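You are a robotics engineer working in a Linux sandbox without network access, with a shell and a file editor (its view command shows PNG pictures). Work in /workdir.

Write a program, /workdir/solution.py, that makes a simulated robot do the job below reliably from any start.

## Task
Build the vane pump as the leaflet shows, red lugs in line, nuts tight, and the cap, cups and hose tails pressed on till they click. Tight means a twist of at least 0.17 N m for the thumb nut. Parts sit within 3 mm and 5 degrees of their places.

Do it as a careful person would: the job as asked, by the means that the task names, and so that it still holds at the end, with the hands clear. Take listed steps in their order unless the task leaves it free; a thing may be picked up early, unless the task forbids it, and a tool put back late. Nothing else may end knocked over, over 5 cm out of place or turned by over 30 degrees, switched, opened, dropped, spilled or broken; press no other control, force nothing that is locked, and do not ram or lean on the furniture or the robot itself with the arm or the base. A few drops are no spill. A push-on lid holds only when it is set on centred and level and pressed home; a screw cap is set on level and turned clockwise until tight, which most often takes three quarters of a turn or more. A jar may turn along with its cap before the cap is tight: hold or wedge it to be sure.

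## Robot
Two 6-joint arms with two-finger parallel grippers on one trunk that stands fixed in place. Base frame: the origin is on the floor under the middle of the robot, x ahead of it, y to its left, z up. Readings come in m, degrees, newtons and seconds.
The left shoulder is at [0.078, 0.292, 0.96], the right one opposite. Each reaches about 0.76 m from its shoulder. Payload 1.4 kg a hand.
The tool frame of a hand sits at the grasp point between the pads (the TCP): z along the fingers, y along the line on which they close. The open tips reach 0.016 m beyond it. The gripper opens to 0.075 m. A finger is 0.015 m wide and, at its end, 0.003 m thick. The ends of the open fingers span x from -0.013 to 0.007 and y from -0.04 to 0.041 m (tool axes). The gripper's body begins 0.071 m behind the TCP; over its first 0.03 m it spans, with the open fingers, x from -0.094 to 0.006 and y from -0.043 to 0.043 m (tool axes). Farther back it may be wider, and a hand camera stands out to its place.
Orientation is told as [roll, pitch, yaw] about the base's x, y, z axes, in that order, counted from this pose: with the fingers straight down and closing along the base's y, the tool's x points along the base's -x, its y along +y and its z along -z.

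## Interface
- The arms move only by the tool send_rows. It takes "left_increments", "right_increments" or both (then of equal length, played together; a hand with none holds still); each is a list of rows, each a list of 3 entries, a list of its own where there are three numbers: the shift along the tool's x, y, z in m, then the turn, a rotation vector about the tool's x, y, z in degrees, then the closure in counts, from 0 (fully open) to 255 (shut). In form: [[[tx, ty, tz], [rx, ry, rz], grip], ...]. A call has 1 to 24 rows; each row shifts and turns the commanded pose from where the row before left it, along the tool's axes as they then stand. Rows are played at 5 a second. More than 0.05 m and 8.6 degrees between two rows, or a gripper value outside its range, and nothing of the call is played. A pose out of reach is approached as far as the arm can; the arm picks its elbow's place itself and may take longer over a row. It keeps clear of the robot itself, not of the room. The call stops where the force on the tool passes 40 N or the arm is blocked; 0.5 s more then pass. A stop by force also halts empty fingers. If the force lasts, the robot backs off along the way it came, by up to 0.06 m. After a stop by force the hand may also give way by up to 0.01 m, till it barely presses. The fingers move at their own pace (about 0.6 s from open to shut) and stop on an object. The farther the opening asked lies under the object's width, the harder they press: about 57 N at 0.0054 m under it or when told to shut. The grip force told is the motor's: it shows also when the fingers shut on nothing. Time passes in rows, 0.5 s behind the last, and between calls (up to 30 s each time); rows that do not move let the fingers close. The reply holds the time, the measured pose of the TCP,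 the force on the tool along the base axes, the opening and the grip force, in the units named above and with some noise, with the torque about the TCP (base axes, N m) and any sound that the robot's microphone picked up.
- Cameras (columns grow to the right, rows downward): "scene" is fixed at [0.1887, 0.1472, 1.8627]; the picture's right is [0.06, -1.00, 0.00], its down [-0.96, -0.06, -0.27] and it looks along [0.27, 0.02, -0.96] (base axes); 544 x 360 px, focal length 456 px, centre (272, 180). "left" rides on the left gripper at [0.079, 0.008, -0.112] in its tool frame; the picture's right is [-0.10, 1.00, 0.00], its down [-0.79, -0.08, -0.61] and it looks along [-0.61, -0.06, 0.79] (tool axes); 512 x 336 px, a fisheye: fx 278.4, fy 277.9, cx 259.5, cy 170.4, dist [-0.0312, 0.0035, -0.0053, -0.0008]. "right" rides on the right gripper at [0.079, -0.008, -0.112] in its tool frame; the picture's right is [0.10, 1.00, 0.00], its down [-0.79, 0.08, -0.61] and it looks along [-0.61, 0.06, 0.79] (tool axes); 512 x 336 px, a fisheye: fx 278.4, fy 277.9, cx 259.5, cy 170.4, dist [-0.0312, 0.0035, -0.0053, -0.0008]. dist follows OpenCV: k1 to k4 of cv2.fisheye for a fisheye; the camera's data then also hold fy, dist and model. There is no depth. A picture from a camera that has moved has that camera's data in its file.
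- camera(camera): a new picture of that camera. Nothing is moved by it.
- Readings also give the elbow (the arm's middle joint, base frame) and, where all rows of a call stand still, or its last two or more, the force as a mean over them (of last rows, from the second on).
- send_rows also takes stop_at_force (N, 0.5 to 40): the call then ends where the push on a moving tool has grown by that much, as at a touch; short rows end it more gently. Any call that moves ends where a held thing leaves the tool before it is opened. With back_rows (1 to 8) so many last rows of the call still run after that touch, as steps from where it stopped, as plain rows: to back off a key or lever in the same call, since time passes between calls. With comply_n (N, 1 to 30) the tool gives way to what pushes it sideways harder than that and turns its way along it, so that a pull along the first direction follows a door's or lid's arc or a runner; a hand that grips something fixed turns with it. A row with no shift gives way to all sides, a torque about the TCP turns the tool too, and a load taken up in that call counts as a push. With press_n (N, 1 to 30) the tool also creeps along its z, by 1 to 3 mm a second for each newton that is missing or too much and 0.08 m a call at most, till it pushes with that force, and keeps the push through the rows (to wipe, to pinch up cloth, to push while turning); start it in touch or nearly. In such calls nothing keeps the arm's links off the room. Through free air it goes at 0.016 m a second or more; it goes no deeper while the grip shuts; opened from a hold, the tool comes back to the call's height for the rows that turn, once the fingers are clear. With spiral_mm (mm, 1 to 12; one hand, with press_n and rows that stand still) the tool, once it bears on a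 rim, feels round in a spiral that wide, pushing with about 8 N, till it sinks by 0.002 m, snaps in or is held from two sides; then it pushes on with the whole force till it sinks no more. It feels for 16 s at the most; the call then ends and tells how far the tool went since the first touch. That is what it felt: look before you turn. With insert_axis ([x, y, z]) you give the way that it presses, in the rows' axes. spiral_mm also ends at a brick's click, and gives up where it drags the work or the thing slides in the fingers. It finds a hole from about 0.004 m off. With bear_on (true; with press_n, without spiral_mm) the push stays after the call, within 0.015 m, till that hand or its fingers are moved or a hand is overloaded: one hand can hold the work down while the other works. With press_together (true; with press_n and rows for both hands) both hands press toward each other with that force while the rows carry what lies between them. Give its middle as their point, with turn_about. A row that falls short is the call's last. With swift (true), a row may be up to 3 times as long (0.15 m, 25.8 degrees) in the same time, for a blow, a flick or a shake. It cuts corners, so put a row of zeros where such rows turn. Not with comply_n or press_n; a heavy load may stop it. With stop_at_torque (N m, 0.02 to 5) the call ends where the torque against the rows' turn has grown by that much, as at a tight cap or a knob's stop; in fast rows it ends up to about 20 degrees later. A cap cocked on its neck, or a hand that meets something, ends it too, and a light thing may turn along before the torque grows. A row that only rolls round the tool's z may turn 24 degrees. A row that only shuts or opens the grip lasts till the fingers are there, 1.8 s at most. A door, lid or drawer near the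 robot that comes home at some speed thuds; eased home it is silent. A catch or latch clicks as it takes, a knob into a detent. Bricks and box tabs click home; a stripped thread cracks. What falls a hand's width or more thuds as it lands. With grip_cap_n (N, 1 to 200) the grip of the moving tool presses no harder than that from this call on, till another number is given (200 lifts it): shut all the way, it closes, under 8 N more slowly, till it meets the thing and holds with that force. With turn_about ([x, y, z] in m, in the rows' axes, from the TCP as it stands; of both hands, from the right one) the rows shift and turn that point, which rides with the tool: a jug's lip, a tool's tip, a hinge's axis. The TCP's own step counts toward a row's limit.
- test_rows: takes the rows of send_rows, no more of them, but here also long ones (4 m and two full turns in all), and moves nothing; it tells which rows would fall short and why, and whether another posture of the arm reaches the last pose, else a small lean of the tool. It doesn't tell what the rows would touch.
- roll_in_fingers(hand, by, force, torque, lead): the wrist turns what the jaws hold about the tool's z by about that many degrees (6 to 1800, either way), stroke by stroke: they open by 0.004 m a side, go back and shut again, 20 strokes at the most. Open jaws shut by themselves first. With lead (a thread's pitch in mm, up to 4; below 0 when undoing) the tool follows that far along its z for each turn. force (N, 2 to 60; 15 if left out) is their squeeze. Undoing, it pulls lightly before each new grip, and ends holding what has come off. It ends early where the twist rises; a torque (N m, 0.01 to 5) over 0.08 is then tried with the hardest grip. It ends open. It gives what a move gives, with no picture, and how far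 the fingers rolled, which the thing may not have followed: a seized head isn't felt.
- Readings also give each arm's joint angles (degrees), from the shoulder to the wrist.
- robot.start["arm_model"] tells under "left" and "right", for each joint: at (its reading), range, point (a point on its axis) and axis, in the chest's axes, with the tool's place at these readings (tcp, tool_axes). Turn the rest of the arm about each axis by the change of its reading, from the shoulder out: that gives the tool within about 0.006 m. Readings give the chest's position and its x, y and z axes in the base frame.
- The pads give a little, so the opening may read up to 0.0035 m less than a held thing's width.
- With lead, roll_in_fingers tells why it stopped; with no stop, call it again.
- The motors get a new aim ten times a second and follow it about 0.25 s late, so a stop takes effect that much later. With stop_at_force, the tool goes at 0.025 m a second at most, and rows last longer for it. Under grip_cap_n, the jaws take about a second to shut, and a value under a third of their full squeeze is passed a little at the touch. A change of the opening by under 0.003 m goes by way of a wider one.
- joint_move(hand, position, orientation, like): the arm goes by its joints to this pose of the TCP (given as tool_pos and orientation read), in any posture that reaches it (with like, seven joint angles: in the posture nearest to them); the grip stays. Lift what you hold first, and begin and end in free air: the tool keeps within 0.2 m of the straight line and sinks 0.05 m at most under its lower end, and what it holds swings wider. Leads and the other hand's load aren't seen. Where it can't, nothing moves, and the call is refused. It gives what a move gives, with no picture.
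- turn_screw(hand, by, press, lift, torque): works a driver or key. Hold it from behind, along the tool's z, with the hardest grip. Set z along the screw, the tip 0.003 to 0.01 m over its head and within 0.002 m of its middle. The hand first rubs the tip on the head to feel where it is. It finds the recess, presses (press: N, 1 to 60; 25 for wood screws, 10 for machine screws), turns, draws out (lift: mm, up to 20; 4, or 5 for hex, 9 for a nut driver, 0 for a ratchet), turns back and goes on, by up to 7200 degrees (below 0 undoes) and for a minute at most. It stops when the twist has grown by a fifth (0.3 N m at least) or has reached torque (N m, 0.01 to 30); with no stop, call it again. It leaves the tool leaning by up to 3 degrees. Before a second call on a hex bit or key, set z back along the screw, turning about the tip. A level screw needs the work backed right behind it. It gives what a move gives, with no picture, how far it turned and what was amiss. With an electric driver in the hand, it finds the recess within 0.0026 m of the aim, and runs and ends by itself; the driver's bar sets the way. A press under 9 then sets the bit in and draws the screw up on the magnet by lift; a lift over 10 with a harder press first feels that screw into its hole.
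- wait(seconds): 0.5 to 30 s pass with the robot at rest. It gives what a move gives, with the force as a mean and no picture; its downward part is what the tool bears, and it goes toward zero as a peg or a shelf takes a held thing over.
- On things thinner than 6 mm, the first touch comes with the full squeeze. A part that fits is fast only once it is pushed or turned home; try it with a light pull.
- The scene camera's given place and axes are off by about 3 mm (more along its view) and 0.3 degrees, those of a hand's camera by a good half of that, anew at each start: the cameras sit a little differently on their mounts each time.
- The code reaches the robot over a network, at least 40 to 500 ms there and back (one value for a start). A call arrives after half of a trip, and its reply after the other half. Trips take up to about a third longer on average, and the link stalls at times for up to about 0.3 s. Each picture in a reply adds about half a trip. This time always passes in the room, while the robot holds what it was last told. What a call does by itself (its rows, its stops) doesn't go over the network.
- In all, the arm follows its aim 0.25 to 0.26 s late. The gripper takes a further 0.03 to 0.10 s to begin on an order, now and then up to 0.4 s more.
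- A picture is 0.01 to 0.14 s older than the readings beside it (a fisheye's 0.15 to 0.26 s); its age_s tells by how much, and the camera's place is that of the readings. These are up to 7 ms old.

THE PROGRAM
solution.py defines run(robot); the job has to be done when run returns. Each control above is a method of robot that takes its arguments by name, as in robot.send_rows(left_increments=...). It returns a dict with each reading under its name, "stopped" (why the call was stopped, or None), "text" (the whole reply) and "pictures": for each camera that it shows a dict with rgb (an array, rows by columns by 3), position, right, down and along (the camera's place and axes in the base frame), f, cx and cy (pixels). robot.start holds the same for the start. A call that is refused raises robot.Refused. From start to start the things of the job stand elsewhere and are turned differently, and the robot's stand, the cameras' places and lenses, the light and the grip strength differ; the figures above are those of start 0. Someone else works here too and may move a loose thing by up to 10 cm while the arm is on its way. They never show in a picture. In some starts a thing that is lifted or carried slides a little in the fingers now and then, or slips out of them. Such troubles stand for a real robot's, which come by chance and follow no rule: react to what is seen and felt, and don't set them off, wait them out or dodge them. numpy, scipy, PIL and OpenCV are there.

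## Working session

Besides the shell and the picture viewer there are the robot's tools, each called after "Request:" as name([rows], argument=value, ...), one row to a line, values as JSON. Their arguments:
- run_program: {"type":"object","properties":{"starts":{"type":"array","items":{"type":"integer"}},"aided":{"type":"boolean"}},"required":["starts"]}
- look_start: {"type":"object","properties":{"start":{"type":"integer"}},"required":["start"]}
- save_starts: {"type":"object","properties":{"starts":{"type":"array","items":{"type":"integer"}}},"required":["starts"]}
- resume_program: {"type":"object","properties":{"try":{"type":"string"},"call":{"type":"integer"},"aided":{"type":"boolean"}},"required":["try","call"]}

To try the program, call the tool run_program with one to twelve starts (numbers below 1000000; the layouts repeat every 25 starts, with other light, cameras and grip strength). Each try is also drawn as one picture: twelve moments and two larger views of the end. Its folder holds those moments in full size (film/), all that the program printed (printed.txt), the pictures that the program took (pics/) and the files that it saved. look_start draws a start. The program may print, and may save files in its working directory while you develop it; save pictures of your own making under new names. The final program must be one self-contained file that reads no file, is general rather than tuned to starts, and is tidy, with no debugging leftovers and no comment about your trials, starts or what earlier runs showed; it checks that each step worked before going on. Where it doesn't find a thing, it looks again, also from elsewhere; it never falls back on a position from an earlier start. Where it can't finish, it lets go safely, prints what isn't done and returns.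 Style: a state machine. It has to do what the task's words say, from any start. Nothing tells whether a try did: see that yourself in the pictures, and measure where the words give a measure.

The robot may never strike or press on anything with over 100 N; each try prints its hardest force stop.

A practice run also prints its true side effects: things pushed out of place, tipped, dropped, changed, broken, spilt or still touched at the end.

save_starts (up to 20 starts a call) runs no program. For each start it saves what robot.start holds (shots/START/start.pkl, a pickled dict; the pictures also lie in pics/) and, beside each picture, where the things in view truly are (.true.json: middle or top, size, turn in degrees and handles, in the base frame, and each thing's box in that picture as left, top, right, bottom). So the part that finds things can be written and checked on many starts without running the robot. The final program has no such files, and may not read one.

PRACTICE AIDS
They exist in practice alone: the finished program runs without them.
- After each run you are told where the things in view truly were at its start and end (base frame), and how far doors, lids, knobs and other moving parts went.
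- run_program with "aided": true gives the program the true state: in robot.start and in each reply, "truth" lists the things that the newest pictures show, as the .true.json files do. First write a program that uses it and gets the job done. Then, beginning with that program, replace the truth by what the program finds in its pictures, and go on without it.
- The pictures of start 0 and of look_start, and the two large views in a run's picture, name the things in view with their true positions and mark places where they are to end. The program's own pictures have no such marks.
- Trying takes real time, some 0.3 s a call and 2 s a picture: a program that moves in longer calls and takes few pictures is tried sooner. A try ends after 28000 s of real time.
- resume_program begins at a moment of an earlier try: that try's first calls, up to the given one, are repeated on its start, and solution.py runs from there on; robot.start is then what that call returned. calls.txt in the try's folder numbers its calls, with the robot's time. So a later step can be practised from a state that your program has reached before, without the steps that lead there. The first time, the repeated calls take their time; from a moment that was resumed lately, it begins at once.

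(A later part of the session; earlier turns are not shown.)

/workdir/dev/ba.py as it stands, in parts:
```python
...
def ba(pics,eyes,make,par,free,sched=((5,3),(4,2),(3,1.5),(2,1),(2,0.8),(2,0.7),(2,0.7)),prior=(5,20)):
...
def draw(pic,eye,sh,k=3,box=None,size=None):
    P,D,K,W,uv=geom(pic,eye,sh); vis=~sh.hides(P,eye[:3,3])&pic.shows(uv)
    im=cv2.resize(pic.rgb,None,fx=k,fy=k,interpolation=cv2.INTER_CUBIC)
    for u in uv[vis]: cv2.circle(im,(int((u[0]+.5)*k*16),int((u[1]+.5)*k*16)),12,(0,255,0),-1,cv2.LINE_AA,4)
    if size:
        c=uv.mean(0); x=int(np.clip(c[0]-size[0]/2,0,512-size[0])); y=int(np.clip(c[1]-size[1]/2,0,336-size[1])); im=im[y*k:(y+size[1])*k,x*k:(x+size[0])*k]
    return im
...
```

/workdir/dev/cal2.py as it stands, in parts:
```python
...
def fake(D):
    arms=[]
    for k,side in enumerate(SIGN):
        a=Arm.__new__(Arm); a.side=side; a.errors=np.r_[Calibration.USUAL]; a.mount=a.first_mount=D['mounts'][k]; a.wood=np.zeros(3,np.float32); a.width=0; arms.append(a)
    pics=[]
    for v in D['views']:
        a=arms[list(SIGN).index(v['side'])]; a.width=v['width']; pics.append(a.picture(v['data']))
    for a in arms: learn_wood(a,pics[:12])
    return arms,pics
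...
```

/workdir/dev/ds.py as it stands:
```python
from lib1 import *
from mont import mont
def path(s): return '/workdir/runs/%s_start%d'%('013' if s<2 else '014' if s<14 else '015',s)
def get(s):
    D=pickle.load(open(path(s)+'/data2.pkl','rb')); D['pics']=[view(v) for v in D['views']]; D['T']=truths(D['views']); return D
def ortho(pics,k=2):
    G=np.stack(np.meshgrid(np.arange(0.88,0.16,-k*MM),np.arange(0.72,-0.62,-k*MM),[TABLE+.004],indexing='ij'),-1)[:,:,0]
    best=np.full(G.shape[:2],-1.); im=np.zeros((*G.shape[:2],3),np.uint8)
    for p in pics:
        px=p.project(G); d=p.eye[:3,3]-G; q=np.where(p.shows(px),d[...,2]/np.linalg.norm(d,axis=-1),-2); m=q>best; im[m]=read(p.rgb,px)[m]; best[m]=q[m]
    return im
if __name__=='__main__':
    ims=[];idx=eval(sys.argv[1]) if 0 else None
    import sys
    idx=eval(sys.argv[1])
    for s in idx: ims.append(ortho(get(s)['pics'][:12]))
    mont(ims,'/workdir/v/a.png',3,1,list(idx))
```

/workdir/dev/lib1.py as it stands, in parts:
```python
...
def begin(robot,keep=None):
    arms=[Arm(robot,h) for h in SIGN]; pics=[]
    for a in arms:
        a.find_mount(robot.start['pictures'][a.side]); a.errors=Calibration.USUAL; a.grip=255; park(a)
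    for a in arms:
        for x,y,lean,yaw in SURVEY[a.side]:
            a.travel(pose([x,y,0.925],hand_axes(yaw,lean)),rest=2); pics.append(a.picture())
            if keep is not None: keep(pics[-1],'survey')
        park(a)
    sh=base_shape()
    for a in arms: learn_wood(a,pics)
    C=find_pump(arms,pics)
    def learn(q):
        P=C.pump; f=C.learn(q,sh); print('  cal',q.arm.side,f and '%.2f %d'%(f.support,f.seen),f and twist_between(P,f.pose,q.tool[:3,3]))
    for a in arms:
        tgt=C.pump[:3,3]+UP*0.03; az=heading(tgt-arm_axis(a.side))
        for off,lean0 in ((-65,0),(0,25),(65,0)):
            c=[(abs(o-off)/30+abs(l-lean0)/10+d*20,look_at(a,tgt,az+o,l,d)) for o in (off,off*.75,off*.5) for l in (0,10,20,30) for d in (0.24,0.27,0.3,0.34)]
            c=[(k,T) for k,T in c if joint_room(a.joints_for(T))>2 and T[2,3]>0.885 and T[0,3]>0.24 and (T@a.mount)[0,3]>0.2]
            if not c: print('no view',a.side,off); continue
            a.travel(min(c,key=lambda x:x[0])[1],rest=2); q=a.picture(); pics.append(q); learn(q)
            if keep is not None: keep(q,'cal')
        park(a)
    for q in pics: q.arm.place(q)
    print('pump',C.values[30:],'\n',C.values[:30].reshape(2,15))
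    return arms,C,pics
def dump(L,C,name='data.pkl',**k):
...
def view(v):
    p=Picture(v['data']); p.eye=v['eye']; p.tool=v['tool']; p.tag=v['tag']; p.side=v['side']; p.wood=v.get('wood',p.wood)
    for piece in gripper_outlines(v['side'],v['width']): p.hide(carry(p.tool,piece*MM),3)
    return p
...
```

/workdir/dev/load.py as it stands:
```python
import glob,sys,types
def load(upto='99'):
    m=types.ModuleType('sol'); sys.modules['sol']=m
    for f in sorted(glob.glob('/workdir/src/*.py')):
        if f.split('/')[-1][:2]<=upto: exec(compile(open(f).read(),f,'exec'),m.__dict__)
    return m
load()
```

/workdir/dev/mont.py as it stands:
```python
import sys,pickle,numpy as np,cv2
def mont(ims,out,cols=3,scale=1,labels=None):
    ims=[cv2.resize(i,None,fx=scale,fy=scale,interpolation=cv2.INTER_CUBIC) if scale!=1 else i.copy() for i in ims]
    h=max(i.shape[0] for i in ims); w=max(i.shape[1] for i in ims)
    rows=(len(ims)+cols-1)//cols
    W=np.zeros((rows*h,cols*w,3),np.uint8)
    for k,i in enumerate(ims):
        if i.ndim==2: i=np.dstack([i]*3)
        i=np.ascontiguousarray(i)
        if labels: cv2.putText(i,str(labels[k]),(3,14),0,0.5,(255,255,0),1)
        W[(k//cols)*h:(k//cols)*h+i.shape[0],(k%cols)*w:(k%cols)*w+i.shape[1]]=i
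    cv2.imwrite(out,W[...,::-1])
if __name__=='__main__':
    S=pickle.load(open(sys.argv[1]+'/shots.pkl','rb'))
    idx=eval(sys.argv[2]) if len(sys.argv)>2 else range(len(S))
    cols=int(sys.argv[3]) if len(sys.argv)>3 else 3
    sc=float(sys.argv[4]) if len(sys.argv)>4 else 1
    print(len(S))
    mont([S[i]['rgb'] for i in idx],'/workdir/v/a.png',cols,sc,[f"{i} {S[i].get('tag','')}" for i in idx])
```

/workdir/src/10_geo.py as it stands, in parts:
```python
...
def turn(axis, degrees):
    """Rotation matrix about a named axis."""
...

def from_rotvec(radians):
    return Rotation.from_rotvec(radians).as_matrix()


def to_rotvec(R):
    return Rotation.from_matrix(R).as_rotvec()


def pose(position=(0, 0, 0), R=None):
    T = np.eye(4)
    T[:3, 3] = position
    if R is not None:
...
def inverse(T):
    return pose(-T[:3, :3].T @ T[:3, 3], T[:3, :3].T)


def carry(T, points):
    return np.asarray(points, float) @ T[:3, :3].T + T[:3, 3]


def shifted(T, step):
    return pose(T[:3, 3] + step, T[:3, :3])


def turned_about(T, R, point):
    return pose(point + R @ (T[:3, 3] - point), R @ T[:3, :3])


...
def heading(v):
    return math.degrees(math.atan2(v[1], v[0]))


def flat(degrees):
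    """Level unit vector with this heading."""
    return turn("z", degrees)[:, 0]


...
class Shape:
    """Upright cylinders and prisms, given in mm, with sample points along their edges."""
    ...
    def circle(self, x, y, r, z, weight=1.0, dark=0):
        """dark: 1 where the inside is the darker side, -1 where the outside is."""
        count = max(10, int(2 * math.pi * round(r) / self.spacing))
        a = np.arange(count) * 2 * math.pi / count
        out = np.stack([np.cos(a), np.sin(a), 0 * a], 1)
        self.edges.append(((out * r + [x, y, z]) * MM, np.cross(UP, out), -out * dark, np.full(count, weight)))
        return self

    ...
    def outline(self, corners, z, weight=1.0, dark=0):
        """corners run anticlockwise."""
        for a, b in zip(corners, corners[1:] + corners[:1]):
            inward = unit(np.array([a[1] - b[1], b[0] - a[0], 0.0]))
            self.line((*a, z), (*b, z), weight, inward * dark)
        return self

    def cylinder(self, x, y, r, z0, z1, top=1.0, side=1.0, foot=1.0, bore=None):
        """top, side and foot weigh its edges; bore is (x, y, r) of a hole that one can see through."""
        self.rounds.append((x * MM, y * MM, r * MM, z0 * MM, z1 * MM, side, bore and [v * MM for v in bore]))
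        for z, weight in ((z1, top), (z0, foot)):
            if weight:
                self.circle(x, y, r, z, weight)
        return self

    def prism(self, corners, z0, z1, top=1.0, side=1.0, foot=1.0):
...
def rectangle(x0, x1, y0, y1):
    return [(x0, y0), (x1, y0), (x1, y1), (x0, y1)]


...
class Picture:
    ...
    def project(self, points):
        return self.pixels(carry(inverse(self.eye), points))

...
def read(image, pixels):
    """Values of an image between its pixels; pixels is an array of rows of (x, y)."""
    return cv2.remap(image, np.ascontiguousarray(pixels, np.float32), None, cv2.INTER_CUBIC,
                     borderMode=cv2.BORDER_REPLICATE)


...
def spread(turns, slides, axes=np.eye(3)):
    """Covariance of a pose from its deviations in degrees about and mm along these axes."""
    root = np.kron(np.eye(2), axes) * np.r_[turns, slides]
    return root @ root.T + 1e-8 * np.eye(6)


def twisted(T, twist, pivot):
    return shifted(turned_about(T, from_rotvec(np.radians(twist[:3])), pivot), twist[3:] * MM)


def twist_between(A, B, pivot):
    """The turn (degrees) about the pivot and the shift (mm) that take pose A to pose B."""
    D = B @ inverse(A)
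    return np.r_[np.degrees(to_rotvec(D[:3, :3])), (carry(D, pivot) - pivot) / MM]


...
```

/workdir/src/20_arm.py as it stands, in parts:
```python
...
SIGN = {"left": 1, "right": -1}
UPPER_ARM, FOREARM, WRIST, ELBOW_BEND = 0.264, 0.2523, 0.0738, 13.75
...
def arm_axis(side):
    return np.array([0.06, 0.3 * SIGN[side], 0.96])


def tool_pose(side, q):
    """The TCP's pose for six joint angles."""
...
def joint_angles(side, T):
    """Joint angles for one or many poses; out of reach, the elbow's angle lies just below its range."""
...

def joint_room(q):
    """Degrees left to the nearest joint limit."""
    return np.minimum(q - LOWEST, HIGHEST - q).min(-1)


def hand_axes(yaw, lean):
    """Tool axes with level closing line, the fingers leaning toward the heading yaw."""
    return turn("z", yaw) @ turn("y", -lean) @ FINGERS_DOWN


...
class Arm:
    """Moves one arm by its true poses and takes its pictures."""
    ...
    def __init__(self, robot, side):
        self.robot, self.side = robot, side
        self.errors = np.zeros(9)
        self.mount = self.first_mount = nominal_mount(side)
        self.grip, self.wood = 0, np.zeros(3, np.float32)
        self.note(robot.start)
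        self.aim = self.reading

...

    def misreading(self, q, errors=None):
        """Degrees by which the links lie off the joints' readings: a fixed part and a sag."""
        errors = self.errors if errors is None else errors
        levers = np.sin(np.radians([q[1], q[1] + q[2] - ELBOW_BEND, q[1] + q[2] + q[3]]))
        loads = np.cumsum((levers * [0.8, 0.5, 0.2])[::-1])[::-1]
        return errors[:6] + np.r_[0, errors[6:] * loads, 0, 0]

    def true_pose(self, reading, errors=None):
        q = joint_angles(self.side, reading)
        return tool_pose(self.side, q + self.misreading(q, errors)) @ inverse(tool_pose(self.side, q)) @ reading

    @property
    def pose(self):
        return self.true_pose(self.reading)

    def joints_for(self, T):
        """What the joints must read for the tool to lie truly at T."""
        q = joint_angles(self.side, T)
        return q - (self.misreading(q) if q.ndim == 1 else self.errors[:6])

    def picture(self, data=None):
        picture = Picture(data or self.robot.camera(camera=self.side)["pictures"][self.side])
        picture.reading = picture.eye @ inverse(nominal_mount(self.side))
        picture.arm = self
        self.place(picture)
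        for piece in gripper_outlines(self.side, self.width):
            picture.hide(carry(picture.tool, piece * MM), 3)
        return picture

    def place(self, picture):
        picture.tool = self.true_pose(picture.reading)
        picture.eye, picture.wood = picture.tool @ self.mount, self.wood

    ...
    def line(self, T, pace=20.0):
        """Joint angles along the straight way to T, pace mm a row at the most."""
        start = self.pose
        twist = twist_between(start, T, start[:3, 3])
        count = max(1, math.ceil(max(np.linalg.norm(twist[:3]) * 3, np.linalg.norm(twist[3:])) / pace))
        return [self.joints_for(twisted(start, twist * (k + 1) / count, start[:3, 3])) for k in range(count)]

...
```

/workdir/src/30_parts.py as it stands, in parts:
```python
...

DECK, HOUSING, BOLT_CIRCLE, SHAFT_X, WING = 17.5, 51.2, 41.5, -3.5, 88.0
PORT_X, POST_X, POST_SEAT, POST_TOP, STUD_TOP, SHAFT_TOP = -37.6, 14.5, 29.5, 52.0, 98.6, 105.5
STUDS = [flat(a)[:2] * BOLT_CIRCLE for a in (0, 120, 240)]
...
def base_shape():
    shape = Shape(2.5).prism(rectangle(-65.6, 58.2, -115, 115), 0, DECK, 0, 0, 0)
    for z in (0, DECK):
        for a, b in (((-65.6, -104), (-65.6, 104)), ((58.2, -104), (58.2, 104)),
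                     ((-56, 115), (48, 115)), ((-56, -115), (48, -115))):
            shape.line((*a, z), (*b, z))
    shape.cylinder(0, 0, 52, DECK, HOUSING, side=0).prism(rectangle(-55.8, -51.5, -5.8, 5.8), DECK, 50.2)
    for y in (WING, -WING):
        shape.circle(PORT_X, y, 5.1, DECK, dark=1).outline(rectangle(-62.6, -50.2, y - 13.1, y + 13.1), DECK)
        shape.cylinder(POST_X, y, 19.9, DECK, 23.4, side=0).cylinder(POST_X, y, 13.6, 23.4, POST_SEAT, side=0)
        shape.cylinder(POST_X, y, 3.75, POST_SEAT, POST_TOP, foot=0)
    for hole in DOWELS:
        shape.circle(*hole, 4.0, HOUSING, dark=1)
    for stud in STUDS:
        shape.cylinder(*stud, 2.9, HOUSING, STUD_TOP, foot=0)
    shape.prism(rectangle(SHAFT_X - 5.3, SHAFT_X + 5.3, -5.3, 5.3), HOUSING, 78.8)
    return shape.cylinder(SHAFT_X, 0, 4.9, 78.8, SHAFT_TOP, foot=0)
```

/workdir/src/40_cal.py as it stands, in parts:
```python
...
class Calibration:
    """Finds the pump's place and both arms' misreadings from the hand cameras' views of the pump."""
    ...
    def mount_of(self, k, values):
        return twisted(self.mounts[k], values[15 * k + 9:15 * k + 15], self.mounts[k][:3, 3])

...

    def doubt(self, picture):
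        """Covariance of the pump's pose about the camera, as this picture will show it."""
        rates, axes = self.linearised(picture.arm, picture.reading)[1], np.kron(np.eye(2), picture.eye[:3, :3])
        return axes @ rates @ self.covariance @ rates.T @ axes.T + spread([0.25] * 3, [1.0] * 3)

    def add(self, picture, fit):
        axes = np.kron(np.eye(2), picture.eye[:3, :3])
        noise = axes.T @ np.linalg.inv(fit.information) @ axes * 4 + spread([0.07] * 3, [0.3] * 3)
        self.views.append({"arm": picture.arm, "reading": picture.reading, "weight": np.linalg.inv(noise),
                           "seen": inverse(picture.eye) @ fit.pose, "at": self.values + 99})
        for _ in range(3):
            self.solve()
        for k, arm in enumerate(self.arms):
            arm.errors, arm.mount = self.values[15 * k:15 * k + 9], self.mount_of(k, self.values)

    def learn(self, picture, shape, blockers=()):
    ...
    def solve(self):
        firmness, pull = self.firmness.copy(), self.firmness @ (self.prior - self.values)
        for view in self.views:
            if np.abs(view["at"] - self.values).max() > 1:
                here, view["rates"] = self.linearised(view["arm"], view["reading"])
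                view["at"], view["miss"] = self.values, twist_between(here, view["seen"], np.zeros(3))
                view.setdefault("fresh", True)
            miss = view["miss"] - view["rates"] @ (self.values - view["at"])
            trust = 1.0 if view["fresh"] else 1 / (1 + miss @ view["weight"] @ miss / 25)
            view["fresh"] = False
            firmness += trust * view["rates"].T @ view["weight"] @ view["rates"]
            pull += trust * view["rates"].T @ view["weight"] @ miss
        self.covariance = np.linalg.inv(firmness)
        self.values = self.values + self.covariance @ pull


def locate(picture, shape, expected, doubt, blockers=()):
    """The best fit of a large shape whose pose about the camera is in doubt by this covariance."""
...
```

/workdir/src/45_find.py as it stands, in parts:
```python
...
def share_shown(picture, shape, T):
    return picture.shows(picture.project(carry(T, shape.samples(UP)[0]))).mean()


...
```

```bash
cd /workdir/dev; cat > ba_base4.py <<'E'
from ba import *
from ds import get
def make(g):
    s=Shape(2.5).prism(rectangle(g['x0'],g['x1'],-g['y'],g['y']),0,g['deck'],0,0,0)
    for z in (g['z0'],g['deck']):
        for a,b in (((g['x0'],-104),(g['x0'],104)),((g['x1'],-104),(g['x1'],104)),((-56,g['y']),(48,g['y'])),((-56,-g['y']),(48,-g['y']))): s.line((*a,z),(*b,z))
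    s.cylinder(0,0,g['hr'],g['deck'],51.2,side=0,foot=0).circle(0,0,g['fr'],g['deck']).prism(rectangle(g['lug'],-51.5,-g['lw'],g['lw']),g['deck'],g['lz'])
    for y in (g['w'],-g['w']):
        s.circle(g['px'],y,g['pr'],g['deck'],dark=1).outline(rectangle(g['a0'],g['a1'],y-g['aw'],y+g['aw']),g['deck'])
        s.cylinder(g['qx'],y,g['q1'],g['deck'],g['z1'],side=0).cylinder(g['qx'],y,g['q2'],g['z1'],g['z2'],side=0).cylinder(g['qx'],y,g['q3'],g['z2'],g['z3'],foot=0)
    for a in (60,-60): s.circle(*(flat(a)[:2]*g['Rd']),g['dr'],51.2,dark=1)
    for a in (0,120,240): s.cylinder(*(flat(a)[:2]*41.5),g['sr'],51.2,g['st'],foot=0)
    s.prism(rectangle(g['sx']-g['sq'],g['sx']+g['sq'],-g['sq'],g['sq']),51.2,g['sz'])
    return s.cylinder(g['sx'],0,g['shr'],g['sz'],g['sht'],foot=0)
par=dict(x0=-65.6,x1=58.2,y=115,deck=17.5,z0=0,hr=52,fr=52,lug=-55.8,lw=5.8,lz=50.2,w=88,px=-37.6,pr=5.1,a0=-62.6,a1=-50.2,aw=13.1,qx=14.5,q1=19.9,z1=23.4,q2=13.6,z2=29.5,q3=3.75,z3=52,Rd=41.5,dr=4,sr=2.9,st=98.6,sx=-3.5,sq=5.3,sz=78.8,shr=4.9,sht=105.5)
pics=[];eyes=[]
for s in (0,5,9,21,24,18,2,3,11,8):
    D=get(s)
    for p in D['pics']:
        if math.dist(p.eye[:3,3],D['pump'][:3,3])<0.37 and share_shown(p,base_shape(),D['pump'])>0.7:
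            f=locate(p,base_shape(),D['pump'],spread([.4]*3,[2]*3))
            if f.support>0.77: pics.append(p); eyes.append(inverse(f.pose)@p.eye)
print(len(pics)); e0=list(eyes)
par,eyes=ba(pics,eyes,make,par,list(par),sched=((2,1),(2,1),(2,.8),(2,.7),(2,.7),(2,.6)))
print(np.mean([twist_between(a,b,np.array([0,0,.05])) for a,b in zip(e0,eyes)],0))
k=np.argsort([np.linalg.norm(e[:3,3]) for e in eyes])[[0,1,3,5]]
mont([draw(pics[i],eyes[i],make(par),3,size=(300,220)) for i in k],'/workdir/v/a.png',2)
E
time OMP_NUM_THREADS=1 python3 ba_base4.py
```

```text
57
x0=-65.40(0.02) x1=58.23(0.04) y=114.77(0.03) deck=17.35(0.03) z0=-0.05(0.05) hr=51.98(0.02) fr=51.73(3.00) lug=-55.53(0.03) lw=5.80(0.02) lz=50.03(0.07) w=87.97(0.03) px=-37.45(0.03) pr=5.08(0.02) a0=-62.45(0.03) a1=-49.99(0.03) aw=13.08(0.02) qx=14.55(0.02) q1=19.84(0.02) z1=23.45(0.04) q2=13.60(0.01) z2=29.43(0.04) q3=3.69(0.01) z3=51.89(0.05) Rd=41.49(0.03) dr=3.88(0.02) sr=2.83(0.01) st=98.36(0.05) sx=-3.44(0.03) sq=5.32(0.02) sz=78.14(0.13) shr=4.83(0.03) sht=105.36(0.09)
rms [0.22 0.21 0.22 0.21 0.21 0.22 0.22 0.19 0.22 0.24 0.24 0.22 0.2  0.21 0.24 0.21 0.2  0.24 0.23 0.21 0.23 0.24 0.21 0.21 0.24 0.21 0.19 0.21 0.19 0.22 0.22 0.21 0.23 0.2  0.21 0.24 0.2  0.2  0.21 0.26 0.27 0.22 0.23
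 0.2  0.21 0.21 0.2  0.2  0.19 0.21 0.22 0.2  0.22 0.21 0.2  0.2  0.23]
[ 0.   -0.06 -0.    0.23  0.08 -0.39]
real	0m27.023s
user	0m26.719s
sys	0m0.184s
```

```bash
cd /workdir/dev; cat > lag1.py <<'E'
from lib1 import *
for run in sys.argv[1:]:
    L=pickle.load(open(f'/workdir/runs/{run}/lags.pkl','rb'))
    for side in SIGN:
        print(run,side)
        for j in range(6):
            o={1:[],-1:[]}
            for l in L:
                if l['side']!=side or not l['ok'] or l['o'] or abs(l['force'][2])>4: continue
                a=np.r_[l['a0'][j],l['aims'][:,j]]; end=a[-1]
                far=np.nonzero(np.abs(a-end)>2.0)[0]
                if not len(far): continue
                d=np.sign(end-a[far[-1]]); seg=a[far[-1]:]*d
                if (seg.max()-seg[-1])>0.05: continue
                rest=int((np.abs(l['aims']-l['aims'][-1]).max(1)<1e-6).sum()-1)
                q=l['q']; lev=np.sin(np.radians([q[1],q[1]+q[2]-ELBOW_BEND,q[1]+q[2]+q[3]])); ld=np.cumsum((lev*[.8,.5,.2])[::-1])[::-1]
                o[d].append((end-q[j],rest,ld[min(max(j-1,0),2)],abs(seg[-1-rest]-seg[max(-len(seg),-2-rest)])))
            s=''
            for d in (1,-1):
                A=np.array(o[d])
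                if len(A)>3: s+=' | dir %+d n=%d lag %.2f sd %.2f  slope(load) %.2f res %.2f  c(speed) %.2f c(rest) %.2f'%(d,len(A),A[:,0].mean(),A[:,0].std(),np.polyfit(A[:,2],A[:,0],1)[0],(A[:,0]-np.polyval(np.polyfit(A[:,2],A[:,0],1),A[:,2])).std(),np.corrcoef(A[:,0],A[:,3])[0,1],np.corrcoef(A[:,0],A[:,1]+np.random.rand(len(A))*1e-6)[0,1])
            print('  j%d'%(j+1),s)
E
python3 lag1.py 018_start21 018_start9; python3 - <<'E'
import sys; sys.path.insert(0,'/workdir/dev')
from lib1 import *
L=pickle.load(open('/workdir/runs/018_start21/lags.pkl','rb'))
for i,l in enumerate(L):
    if l['o']:
        m=L[i-1]; print('travel lag',L[i-2]['aims'][-1]-L[i-2]['q'],'desc',m['aims'][-1]-m['a0'],'lag',m['aims'][-1]-m['q'],'close',l['aims'][-1]-l['q'])
E
```

```text
018_start21 left
  j1  | dir +1 n=9 lag -0.02 sd 0.29  slope(load) -0.16 res 0.29  c(speed) -0.45 c(rest) -0.32 | dir -1 n=13 lag -0.29 sd 0.24  slope(load) 0.21 res 0.23  c(speed) -0.05 c(rest) 0.16
  j2  | dir +1 n=10 lag 0.94 sd 0.62  slope(load) 1.30 res 0.59  c(speed) 0.40 c(rest) -0.34 | dir -1 n=13 lag -0.22 sd 0.29  slope(load) -0.20 res 0.28  c(speed) 0.06 c(rest) -0.03
  j3  | dir +1 n=14 lag 0.07 sd 0.96  slope(load) -6.22 res 0.95  c(speed) 0.44 c(rest) -0.04 | dir -1 n=10 lag -1.18 sd 0.88  slope(load) 7.82 res 0.87  c(speed) 0.13 c(rest) 0.00
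  j4  | dir +1 n=8 lag 0.58 sd 0.46  slope(load) 15.58 res 0.43  c(speed) 0.20 c(rest) -0.31 | dir -1 n=14 lag -0.07 sd 0.54  slope(load) 1.61 res 0.53  c(speed) -0.62 c(rest) 0.17
  j5 
  j6  | dir +1 n=10 lag 0.19 sd 0.30  slope(load) 3.81 res 0.29  c(speed) -0.07 c(rest) -0.37 | dir -1 n=14 lag -0.31 sd 0.26  slope(load) 0.39 res 0.26  c(speed) -0.27 c(rest) 0.09
018_start21 right
  j1  | dir +1 n=26 lag 0.22 sd 0.21  slope(load) -0.32 res 0.20  c(speed) -0.05 c(rest) -0.04 | dir -1 n=31 lag -0.09 sd 0.18  slope(load) -0.15 res 0.18  c(speed) -0.21 c(rest) 0.05
  j2  | dir +1 n=43 lag 0.69 sd 0.44  slope(load) 0.51 res 0.43  c(speed) 0.19 c(rest) 0.32 | dir -1 n=37 lag -0.55 sd 0.50  slope(load) -0.05 res 0.50  c(speed) -0.05 c(rest) 0.19
  j3  | dir +1 n=50 lag 0.11 sd 0.71  slope(load) 0.89 res 0.70  c(speed) 0.11 c(rest) -0.10 | dir -1 n=32 lag -0.95 sd 0.65  slope(load) -1.72 res 0.64  c(speed) -0.28 c(rest) -0.17
  j4  | dir +1 n=29 lag 0.05 sd 0.64  slope(load) -1.09 res 0.64  c(speed) -0.10 c(rest) 0.18 | dir -1 n=50 lag -0.72 sd 1.02  slope(load) -6.16 res 0.88  c(speed) -0.04 c(rest) 0.07
  j5  | dir +1 n=20 lag 0.23 sd 0.24  slope(load) 0.67 res 0.23  c(speed) 0.19 c(rest) 0.24 | dir -1 n=29 lag -0.46 sd 0.52  slope(load) 0.65 res 0.52  c(speed) 0.16 c(rest) 0.38
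  j6  | dir +1 n=27 lag 0.24 sd 0.26  slope(load) 0.81 res 0.25  c(speed) 0.04 c(rest) 0.06 | dir -1 n=24 lag -0.14 sd 0.24  slope(load) 1.72 res 0.23  c(speed) 0.10 c(rest) 0.01
018_start9 left
  j1  | dir +1 n=9 lag 0.10 sd 0.23  slope(load) -0.49 res 0.19  c(speed) -0.35 c(rest) -0.37 | dir -1 n=13 lag -0.13 sd 0.27  slope(load) 0.27 res 0.26  c(speed) -0.44 c(rest) 0.49
  j2  | dir +1 n=11 lag 0.65 sd 0.52  slope(load) -0.49 res 0.51  c(speed) -0.03 c(rest) -0.02 | dir -1 n=12 lag -0.61 sd 0.22  slope(load) -0.26 res 0.21  c(speed) -0.08 c(rest) -0.34
  j3  | dir +1 n=14 lag 0.38 sd 0.50  slope(load) -4.08 res 0.49  c(speed) 0.42 c(rest) -0.39 | dir -1 n=10 lag -0.33 sd 1.10  slope(load) 14.35 res 1.07  c(speed) -0.00 c(rest) -0.11
  j4  | dir +1 n=8 lag 1.87 sd 1.12  slope(load) 15.89 res 1.11  c(speed) 0.79 c(rest) 0.71 | dir -1 n=14 lag -0.33 sd 0.49  slope(load) -3.02 res 0.48  c(speed) 0.27 c(rest) 0.59
  j5 
  j6  | dir +1 n=10 lag 0.13 sd 0.29  slope(load) 0.94 res 0.29  c(speed) -0.03 c(rest) -0.33 | dir -1 n=14 lag -0.12 sd 0.23  slope(load) -1.08 res 0.23  c(speed) 0.02 c(rest) 0.07
018_start9 right
  j1  | dir +1 n=27 lag 0.17 sd 0.16  slope(load) -0.15 res 0.16  c(speed) 0.43 c(rest) 0.51 | dir -1 n=31 lag -0.34 sd 0.28  slope(load) 0.37 res 0.26  c(speed) -0.18 c(rest) 0.24
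  j2  | dir +1 n=38 lag 0.47 sd 0.38  slope(load) 0.57 res 0.36  c(speed) 0.30 c(rest) 0.07 | dir -1 n=41 lag -0.70 sd 0.40  slope(load) -0.86 res 0.30  c(speed) 0.29 c(rest) -0.16
  j3  | dir +1 n=47 lag 0.30 sd 0.65  slope(load) -0.00 res 0.65  c(speed) 0.24 c(rest) -0.02 | dir -1 n=34 lag -0.62 sd 0.51  slope(load) -1.00 res 0.50  c(speed) -0.40 c(rest) -0.30
  j4  | dir +1 n=32 lag 0.33 sd 0.45  slope(load) -0.21 res 0.45  c(speed) -0.04 c(rest) -0.12 | dir -1 n=46 lag -0.28 sd 0.52  slope(load) -0.45 res 0.52  c(speed) 0.20 c(rest) -0.07
  j5  | dir +1 n=21 lag 0.30 sd 0.19  slope(load) 0.81 res 0.17  c(speed) 0.64 c(rest) 0.28 | dir -1 n=29 lag -0.38 sd 0.21  slope(load) -0.94 res 0.20  c(speed) -0.05 c(rest) 0.51
  j6  | dir +1 n=28 lag 0.06 sd 0.23  slope(load) -0.04 res 0.23  c(speed) 0.34 c(rest) 0.30 | dir -1 n=25 lag -0.42 sd 0.22  slope(load) -1.07 res 0.21  c(speed) 0.08 c(rest) 0.31
travel lag [-0.07  1.3  -0.72 -0.02  0.13  0.15] desc [-0.45  5.54  3.16 -8.68 -0.35 -0.22] lag [-0.1   0.81 -0.15 -0.08 -0.23  0.15] close [ 0.08  0.8  -0.18 -0.03 -0.24  0.33]
travel lag [ 0.41  0.83  0.45 -0.78 -0.24  0.41] desc [  0.5   10.73   3.53 -14.22  -0.2    0.17] lag [ 0.58  0.69  0.31 -1.05 -0.31  0.26] close [ 0.35  0.56 -0.23 -0.48 -0.2   0.22]
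travel lag [ 0.3   0.91 -0.19 -0.47  0.02  0.18] desc [  0.     8.15   3.17 -11.29   0.42  -0.15] lag [ 0.08  0.55  0.04 -0.41  0.35 -0.09] close [ 0.12  0.56 -0.11 -0.17  0.34  0.04]
travel lag [ 0.04  0.72  0.55 -0.84 -0.11  0.11] desc [  0.43   9.36   3.34 -12.66  -0.1    0.17] lag [ 0.34  0.42  0.25 -0.72 -0.29  0.15] close [ 0.26  0.45 -0.26 -0.12 -0.18  0.07]
travel lag [-0.15  1.13 -0.02 -0.4  -0.18 -0.05] desc [ 0.22  3.84  4.61 -8.44  0.1  -0.43] lag [ 0.08  1.06 -0.4  -0.13 -0.09 -0.18] close [ 0.11  1.16 -0.77  0.13 -0.11  0.05]
travel lag [-0.09  2.3  -2.9   1.25  0.    0.25] desc [-0.45  3.04  5.6  -8.63  0.5   0.38] lag [ 0.06  1.04 -0.65 -0.33  0.44  0.33] close [ 0.13  0.77 -0.58 -0.04  0.13  0.3 ]
```

```bash
cd /workdir; python3 - <<'E'
p='src/20_arm.py'; s=open(p).read()
a=s.index('    def misreading(self'); b=s.index('    def picture(self')
s=s[:a]+'''    def true_pose(self, reading, errors=None):
        q = joint_angles(self.side, reading)
        return flawed_pose(self.side, q, self.errors if errors is None else errors)

    @property
    def pose(self):
        return self.true_pose(self.reading)

    @property
    def joints(self):
        return joint_angles(self.side, self.reading)

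    def rough_joints(self, T):
        """About what the joints must read for the tool to lie truly at one or many poses."""
        moved = np.array(T)
        moved[..., :3, 3] -= foot_shift(self.side, self.errors) + T[..., :3, 2] * self.errors[14] * MM
        return joint_angles(self.side, moved) - self.errors[:6] - [0, 0.3, 0.6, 0, 0, 0]

    def joints_for(self, T):
        wanted = q = self.rough_joints(T)
        for _ in range(2):
            q = q + wanted - self.rough_joints(flawed_pose(self.side, q, self.errors))
        return q

'''+s[b:]
s=s.replace('''def joint_room(q):''','''# What makes the tool lie off its reading: the joints' offsets (0-5) and sag (6-8) in degrees, the shift (9-11, mm)
# and tilt (12-13) of the arm's foot, and the errors in mm of the hand's length (14) and of the links (15-18).
USUAL_FLAWS = np.array([0, -0.2, -0.3, 0, 0, 0, 0.6, 0.8, 1.0, 3, 0, -1.5, 0, -0.55, -3, -1.3, -1.3, 0.5, 0])
FLAW_SIZES = np.array([0.7, 0.5, 0.6, 3, 2, 2, 0.2, 0.3, 0.3, 3, 3, 3, 0.3, 0.35, 3, 2.5, 2.5, 2.5, 2.5])
WORKING_POSTURE = np.array([8.0, 9.0, 100.0, 71.0, 90.0, 8.0])


def foot_shift(side, flaws):
    """The readings are zeroed so that the joints' offsets hardly move the tool in a working posture."""
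    offsets = flaws[:6] - USUAL_FLAWS[:6]
    return flaws[9:12] * MM + (tool_pose(side, WORKING_POSTURE) - tool_pose(side, WORKING_POSTURE + offsets))[:3, 3]


def flawed_pose(side, q, flaws):
    slopes = np.radians([q[1], q[1] + q[2] - ELBOW_BEND, q[1] + q[2] + q[3]])
    loads = np.cumsum((np.sin(slopes) * [0.8, 0.5, 0.27])[::-1])[::-1]
    T = tool_pose(side, q + flaws[:6] + np.r_[0, flaws[6:9] * loads, 0, 0])
    links = turn("z", -SIGN[side] * q[0]) @ [flaws[15:18] @ np.sin(slopes), flaws[18], flaws[15:18] @ np.cos(slopes)]
    T = shifted(T, foot_shift(side, flaws) + (links + T[:3, 2] * flaws[14]) * MM)
    return turned_about(T, turn("x", flaws[12]) @ turn("y", flaws[13]), arm_axis(side))


def joint_room(q):''')
s=s.replace("self.errors = np.zeros(9)","self.errors = USUAL_FLAWS")
open(p,'w').write(s)
p='src/40_cal.py'; s=open(p).read()
a=s.index('    USUAL = '); b=s.index('    def doubt(self')
s=s[:a]+'''    SIZES = np.r_[FLAW_SIZES, 0.1, 0.1, 0.1, 0.3, 0.3, 0.4]
    EACH = len(SIZES)

    def __init__(self, arms, pump):
        self.arms, self.views = arms, []
        self.prior = np.r_[np.tile(np.r_[USUAL_FLAWS, np.zeros(6)], 2), pump[:2, 3] / MM, heading(pump[:, 0])]
        self.firmness = np.diag(np.r_[self.SIZES, self.SIZES, 50, 50, 10] ** -2.0)
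        self.values, self.covariance = self.prior.copy(), np.linalg.inv(self.firmness)

    def pump_of(self, values):
        return pose([values[-3] * MM, values[-2] * MM, TABLE], turn("z", values[-1]))

    @property
    def pump(self):
        return self.pump_of(self.values)

    def share_of(self, arm, values):
        """An arm's flaws and its camera's place."""
        own = values[self.EACH * self.arms.index(arm):][:self.EACH]
        return own[:-6], twisted(arm.first_mount, own[-6:], arm.first_mount[:3, 3])

    def seen_pump(self, arm, q, values):
        """The pump's pose in the camera's axes."""
        flaws, mount = self.share_of(arm, values)
        return inverse(flawed_pose(arm.side, q, flaws) @ mount) @ self.pump_of(values)

    def linearised(self, arm, reading):
        q, first = joint_angles(arm.side, reading), self.EACH * self.arms.index(arm)
        here, rates = self.seen_pump(arm, q, self.values), np.zeros((6, len(self.values)))
        for i in [*range(first, first + self.EACH), -3, -2, -1]:
            moved = self.seen_pump(arm, q, self.values + 0.01 * np.eye(len(self.values))[i])
            rates[:, i] = twist_between(here, moved, np.zeros(3)) / 0.01
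        return here, rates

'''+s[b:]
s=s.replace('''        for k, arm in enumerate(self.arms):
            arm.errors, arm.mount = self.values[15 * k:15 * k + 9], self.mount_of(k, self.values)
''','''        for arm in self.arms:
            arm.errors, arm.mount = self.share_of(arm, self.values)
''').replace('max() > 1:','max() > 2:')
open(p,'w').write(s)
p='src/10_geo.py'; s=open(p).read()
s=s.replace('''def from_rotvec(radians):
    return Rotation.from_rotvec(radians).as_matrix()


def to_rotvec(R):
    return Rotation.from_matrix(R).as_rotvec()
''','''def from_rotvec(radians):
    return cv2.Rodrigues(np.asarray(radians, float))[0]


def to_rotvec(R):
    sine = np.array([R[2, 1] - R[1, 2], R[0, 2] - R[2, 0], R[1, 0] - R[0, 1]]) / 2
    size, cosine = math.hypot(*sine), (R[0, 0] + R[1, 1] + R[2, 2] - 1) / 2
    if cosine < -0.9:
        return Rotation.from_matrix(R).as_rotvec()
    return sine * math.atan2(size, cosine) / max(size, 1e-15)
''')
open(p,'w').write(s)
p='src/30_parts.py'; s=open(p).read()
s=s.replace("17.5, 51.2, 41.5, -3.5, 88.0","17.4, 51.2, 41.5, -3.5, 88.0").replace("-37.6, 14.5, 29.5, 52.0, 98.6, 105.5","-37.5, 14.5, 29.5, 52.0, 98.4, 105.4").replace("-65.6","-65.4").replace("-55.8, -51.5","-55.5, -51.5").replace("-62.6, -50.2","-62.5, -50").replace("115","114.8").replace("*hole, 4.0","*hole, 3.9").replace("*stud, 2.9","*stud, 2.85").replace("78.8","78.2")
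open(p,'w').write(s)
s=open('dev/lib1.py').read().replace(" a.errors=Calibration.USUAL;","").replace("C.values[30:],'\\n',C.values[:30].reshape(2,15)","C.values[-3:]"); open('dev/lib1.py','w').write(s)
s=open('dev/cal2.py').read().replace("np.r_[Calibration.USUAL]","USUAL_FLAWS").replace("C.values[30:]","C.values[-3:]"); open('dev/cal2.py','w').write(s)
E
cd dev; python3 -c "
from lib1 import *
print(joint_angles('left',pose([0.33,0.26,0.96],hand_axes(0,0))))
a=Arm.__new__(Arm); a.side='right'; a.errors=USUAL_FLAWS+FLAW_SIZES*np.random.randn(19)
for T in (pose([0.55,0.0,0.8],hand_axes(20,35)),pose([0.3,-0.3,0.76],hand_axes(20,0)),pose([0.74,-0.3,0.76],hand_axes(0,52))):
    t=time.time(); q=a.joints_for(T); print(time.time()-t,q,q-a.rough_joints(T),twist_between(T,flawed_pose('right',q,a.errors),T[:3,3]))
"
export OMP_NUM_THREADS=1; (python3 cal2.py "range(0,12)" > /tmp/a.txt 2>&1 &  python3 cal2.py "range(12,25)" > /tmp/b.txt 2>&1; wait); cat /tmp/a.txt /tmp/b.txt | sed 's/\[0\.[0-9, .]*\]//' | cut -c1-150; python3 t7.py | cut -c1-90
```

```text
[ 7.26  9.82 98.44 71.74 90.    7.26]
0.0006096363067626953 [ 33.93  57.24  65.28  22.99 101.61   8.24] [-0.41  1.47 -1.77  0.4  -0.46 -0.19] [-0.  0.  0. -0. -0. -0.]
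0.0005319118499755859 [  4.59  25.07 132.34  23.24  94.42 -18.92] [-0.79  1.56  0.12 -0.68  0.13 -0.79] [0. 0. 0. 0. 0. 0.]
0.0004925727844238281 [ 1.07 77.79 42.85  6.96 94.71 -2.73] [-0.39  2.29 -3.99  1.64 -0.2  -0.39] [-0.    0.   -0.   -0.06 -0.   -0.01]
0 5  [549.8   93.92   0.16] [ 0.63  3.91 -0.21] [0.28 0.22 0.08 0.25 0.85 0.67] 2.2
1 4  [547.01  41.65  -0.03] [ -1.57   3.88 -14.57] [0.19 0.12 0.19 0.43 0.69 0.48] 4.0
2 6  [500.96  92.84  -0.34] [ 0.06  3.9  -0.82] [0.1  0.18 0.23 0.48 0.52 0.54] 2.1
3 8  [451.54 -53.72   0.  ] [-0.77  3.16 -3.57] [0.21 0.15 0.15 0.52 0.5  0.58] 2.3
4 6 [None, 0.74, 0.8, 0.81, 0.83, 0.74] [551.07 -52.55  -0.2 ] [ 1.22 -3.17 14.21]  2.4
5 9  [450.57 -54.21  -0.04] [-0.64 -2.42 -1.64] [0.15 0.08 0.14 0.54 0.3  0.49] 2.6
6 5  [548.05  43.85  -0.19] [0.8  5.87 4.35] [0.11 0.16 0.17 0.42 0.74 0.57] 3.6
7 7  [500.07  -2.01   0.33] [ -0.57 -13.59  -6.51] [0.09 0.1  0.13 0.44 0.37 0.35] 2.1
8 7  [450.57  -5.73   0.14] [-1.31 -2.01 -8.93] [0.16 0.15 0.2  0.27 0.43 0.59] 2.3
9 6  [449.11  44.83   0.13] [-100.01  -52.28   23.53] [0.11 0.21 0.21 0.83 0.68 1.13] 2.2
10 7  [450.27  92.03   0.01] [ -1.     7.7  -12.66] [0.12 0.31 0.23 0.72 0.54 0.62] 3.9
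11 7  [451.29  94.35  -0.04] [-0.17  2.9  -2.08] [0.06 0.13 0.25 0.64 0.62 0.56] 2.2
12 7  [500.27  95.24  -0.07] [0.46 9.67 2.22] [0.15 0.2  0.22 0.64 0.86 0.69] 2.3
13 7  [450.6   94.15  -0.1 ] [-0.75  5.63 -4.45] [0.1  0.23 0.29 0.64 0.48 0.52] 2.3
14 6  [498.66  -3.13   0.18] [1.47 4.89 9.69] [0.17 0.23 0.13 0.38 0.59 0.98] 2.0
15 9  [449.89 -56.07   0.02] [-1.22  1.68 -8.68] [0.1  0.18 0.21 0.58 0.65 0.71] 2.3
16 6  [550.11 -53.44   0.08] [-0.44 -4.34 -3.53] [0.12 0.19 0.13 0.68 0.7  0.5 ] 2.4
17 7  [498.55  -3.48   0.08] [-0.56  0.26 -2.6 ] [0.21 0.1  0.16 0.4  0.51 0.56] 2.1
18 8  [449.63 -53.19  -0.31] [ 0.69  9.66 11.92] [0.15 0.12 0.17 0.45 0.87 0.5 ] 2.2
19 6  [499.94  92.75  -0.38] [-0.64  6.5  -5.71] [0.11 0.21 0.18 0.68 0.83 0.88] 2.1
20 5 [0.74, 0.8, 0.83, 0.84, 0.86, None] [498.03  -2.39   0.02] [ 1.46  9.29 13.29]  2.2
21 6  [450.91  43.94   0.07] [-0.65 -6.94 -6.41] [0.14 0.13 0.13 0.65 0.55 0.31] 2.3
22 5  [549.23  93.34  -0.19] [ -1.53   2.15 -12.47] [0.15 0.23 0.16 0.41 0.8  0.5 ] 2.1
23 7  [499.58  -4.34  -0.01] [ -1.42  -5.09 -11.27] [0.22 0.11 0.16 0.42 0.69 0.41] 2.7
24 8  [450.1   93.82  -0.53] [0.16 5.95 3.49] [0.11 0.11 0.19 0.93 0.99 0.58] 2.5
0 rigid [-0.44 -4.38  0.41] res [0.76 0.62] l [-0.12  0.1 ] r [ 0.44 -0.12] [-0.17 -0.01 -
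1 rigid [-3.86 -4.26  0.17] res [0.83 1.  ] l [0.13 0.25] r [-0.11 -0.24] [-0.33  0.47 -1.
2 rigid [ 0.41  1.61 -0.39] res [1.53 0.92] l [ 0.01 -0.49] r [-0.18  0.46] [ 0.2   0.13 -
3 rigid [ 1.04  1.5  -0.08] res [0.41 0.87] l [ 0.03 -0.17] r [ 0.05 -0.2 ] [-0.2  -0.09 -
4 rigid [ 1.3   3.78 -0.18] res [1.25 1.82] l [ 0.56 -1.97] r [-0.14  1.14] [-0.24 -0.45 -
5 rigid [ 0.34  2.14 -0.31] res [0.49 0.76] l [ 0.25 -0.02] r [-0.15  0.21] [ 0.31 -0.32 -
6 rigid [-1.94  0.34 -0.13] res [1.03 0.88] l [-0.03 -0.23] r [-0.27 -0.01] [ 0.09 -0.2  -
7 rigid [-1.09  0.93  0.3 ] res [1.08 0.77] l [-1.27  0.05] r [ 0.27 -0.41] [-0.44 -0.58 -
8 rigid [-0.13 -2.26  0.2 ] res [0.44 0.91] l [0.04 0.01] r [-0.12  0.08] [ 0.39 -0.24 -0.
9 rigid [-1.04 -0.65  0.02] res [0.56 0.91] l [-0.06 -1.22] r [-0.09  0.44] [ 0.52 -0.28 -
10 rigid [-0.93 -1.41 -0.17] res [1.01 0.55] l [ 0.29 -0.03] r [-0.18  0.1 ] [ 0.15  0.1  
11 rigid [ 0.48 -0.86  0.08] res [0.7  0.79] l [-0.05 -0.21] r [-0.05  0.27] [ 0.3  -0.16 
12 rigid [ 0.02  1.22 -0.09] res [0.94 1.51] l [-0.52 -2.77] r [0.33 0.94] [ 0.33  0.22 -0
13 rigid [-0.29 -0.25 -0.13] res [0.98 1.19] l [ 0.09 -0.35] r [-0.05  0.39] [ 0.57 -0.03 
14 rigid [-2.06  2.63 -0.15] res [0.44 1.31] l [ 0.12 -0.46] r [-0.22  0.27] [-0.23 -0.26 
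15 rigid [ 0.57  2.33 -0.21] res [0.38 0.36] l [ 0.06 -0.08] r [ 0.06 -0.05] [-0.01 -0.26 
16 rigid [-1.01  0.36  0.15] res [0.31 1.96] l [-0.21 -0.04] r [-0.02 -0.17] [-0.47 -0.11 
17 rigid [-1.72  2.06 -0.09] res [1.28 1.05] l [-0.65 -0.34] r [0.51 0.09] [ 0.26 -0.18 -0
18 rigid [-1.42  4.11 -0.26] res [0.85 0.62] l [-0.11 -0.19] r [-0.18  0.16] [ 0.38 -0.35 
19 rigid [-2.29 -3.04  0.04] res [1.52 0.42] l [ 1.01 -0.33] r [-0.35  0.08] [ 0.13  0.16 
20 rigid [-2.53  3.78 -0.24] res [0.61 1.38] l [-0.2  -0.43] r [0.04 1.73] [ 0.13 -0.23 -0
21 rigid [-0.41 -2.19  0.34] res [0.6  1.07] l [-0.21 -0.43] r [ 0.09 -0.24] [ 0.23 -0.23 
22 rigid [-0.99  0.32 -0.28] res [0.71 0.72] l [0.32 0.18] r [-0.24 -0.3 ] [-0.45  0.26 -0
23 rigid [-1.56  1.9   0.03] res [0.9  1.81] l [ 0.46 -0.8 ] r [-0.17  1.51] [-0.48 -0.31 
24 rigid [-1.77  2.01 -0.43] res [0.98 1.47] l [ 0.55 -0.81] r [-0.09  0.72] [ 0.67  0.14 
```

```bash
cd /workdir
cd dev; cat > t8.py <<'E'
from ds import *
ims=[];lab=[]
for run in ('018_start21','018_start9'):
    D=pickle.load(open(f'/workdir/runs/{run}/data.pkl','rb'))
    for i,P,G in D['X']:
        v=D['views'][i]
        if 'ball' in v['tag'] or (run.endswith('9') and v['tag'].split()[1] in('nut','filter','cap')): continue
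        p=view(v); u=p.project(carry(P@G,UP*0.015)).astype(int); r=130 if 'rotor' in v['tag'] or 'cap' in v['tag'] else 100
        im=np.pad(p.rgb,((200,200),(200,200),(0,0)))[u[1]+200-r:u[1]+200+r,u[0]+200-r:u[0]+200+r]
        im=(255*(im/255.)**0.7).astype(np.uint8); ims.append(cv2.resize(im,(300,300),interpolation=cv2.INTER_CUBIC)); lab.append('%s %d'%(run[-2:],i))
mont(ims,'/workdir/v/a.png',6,1,lab); print(len(ims))
E
python3 t8.py
```

```text
21
```

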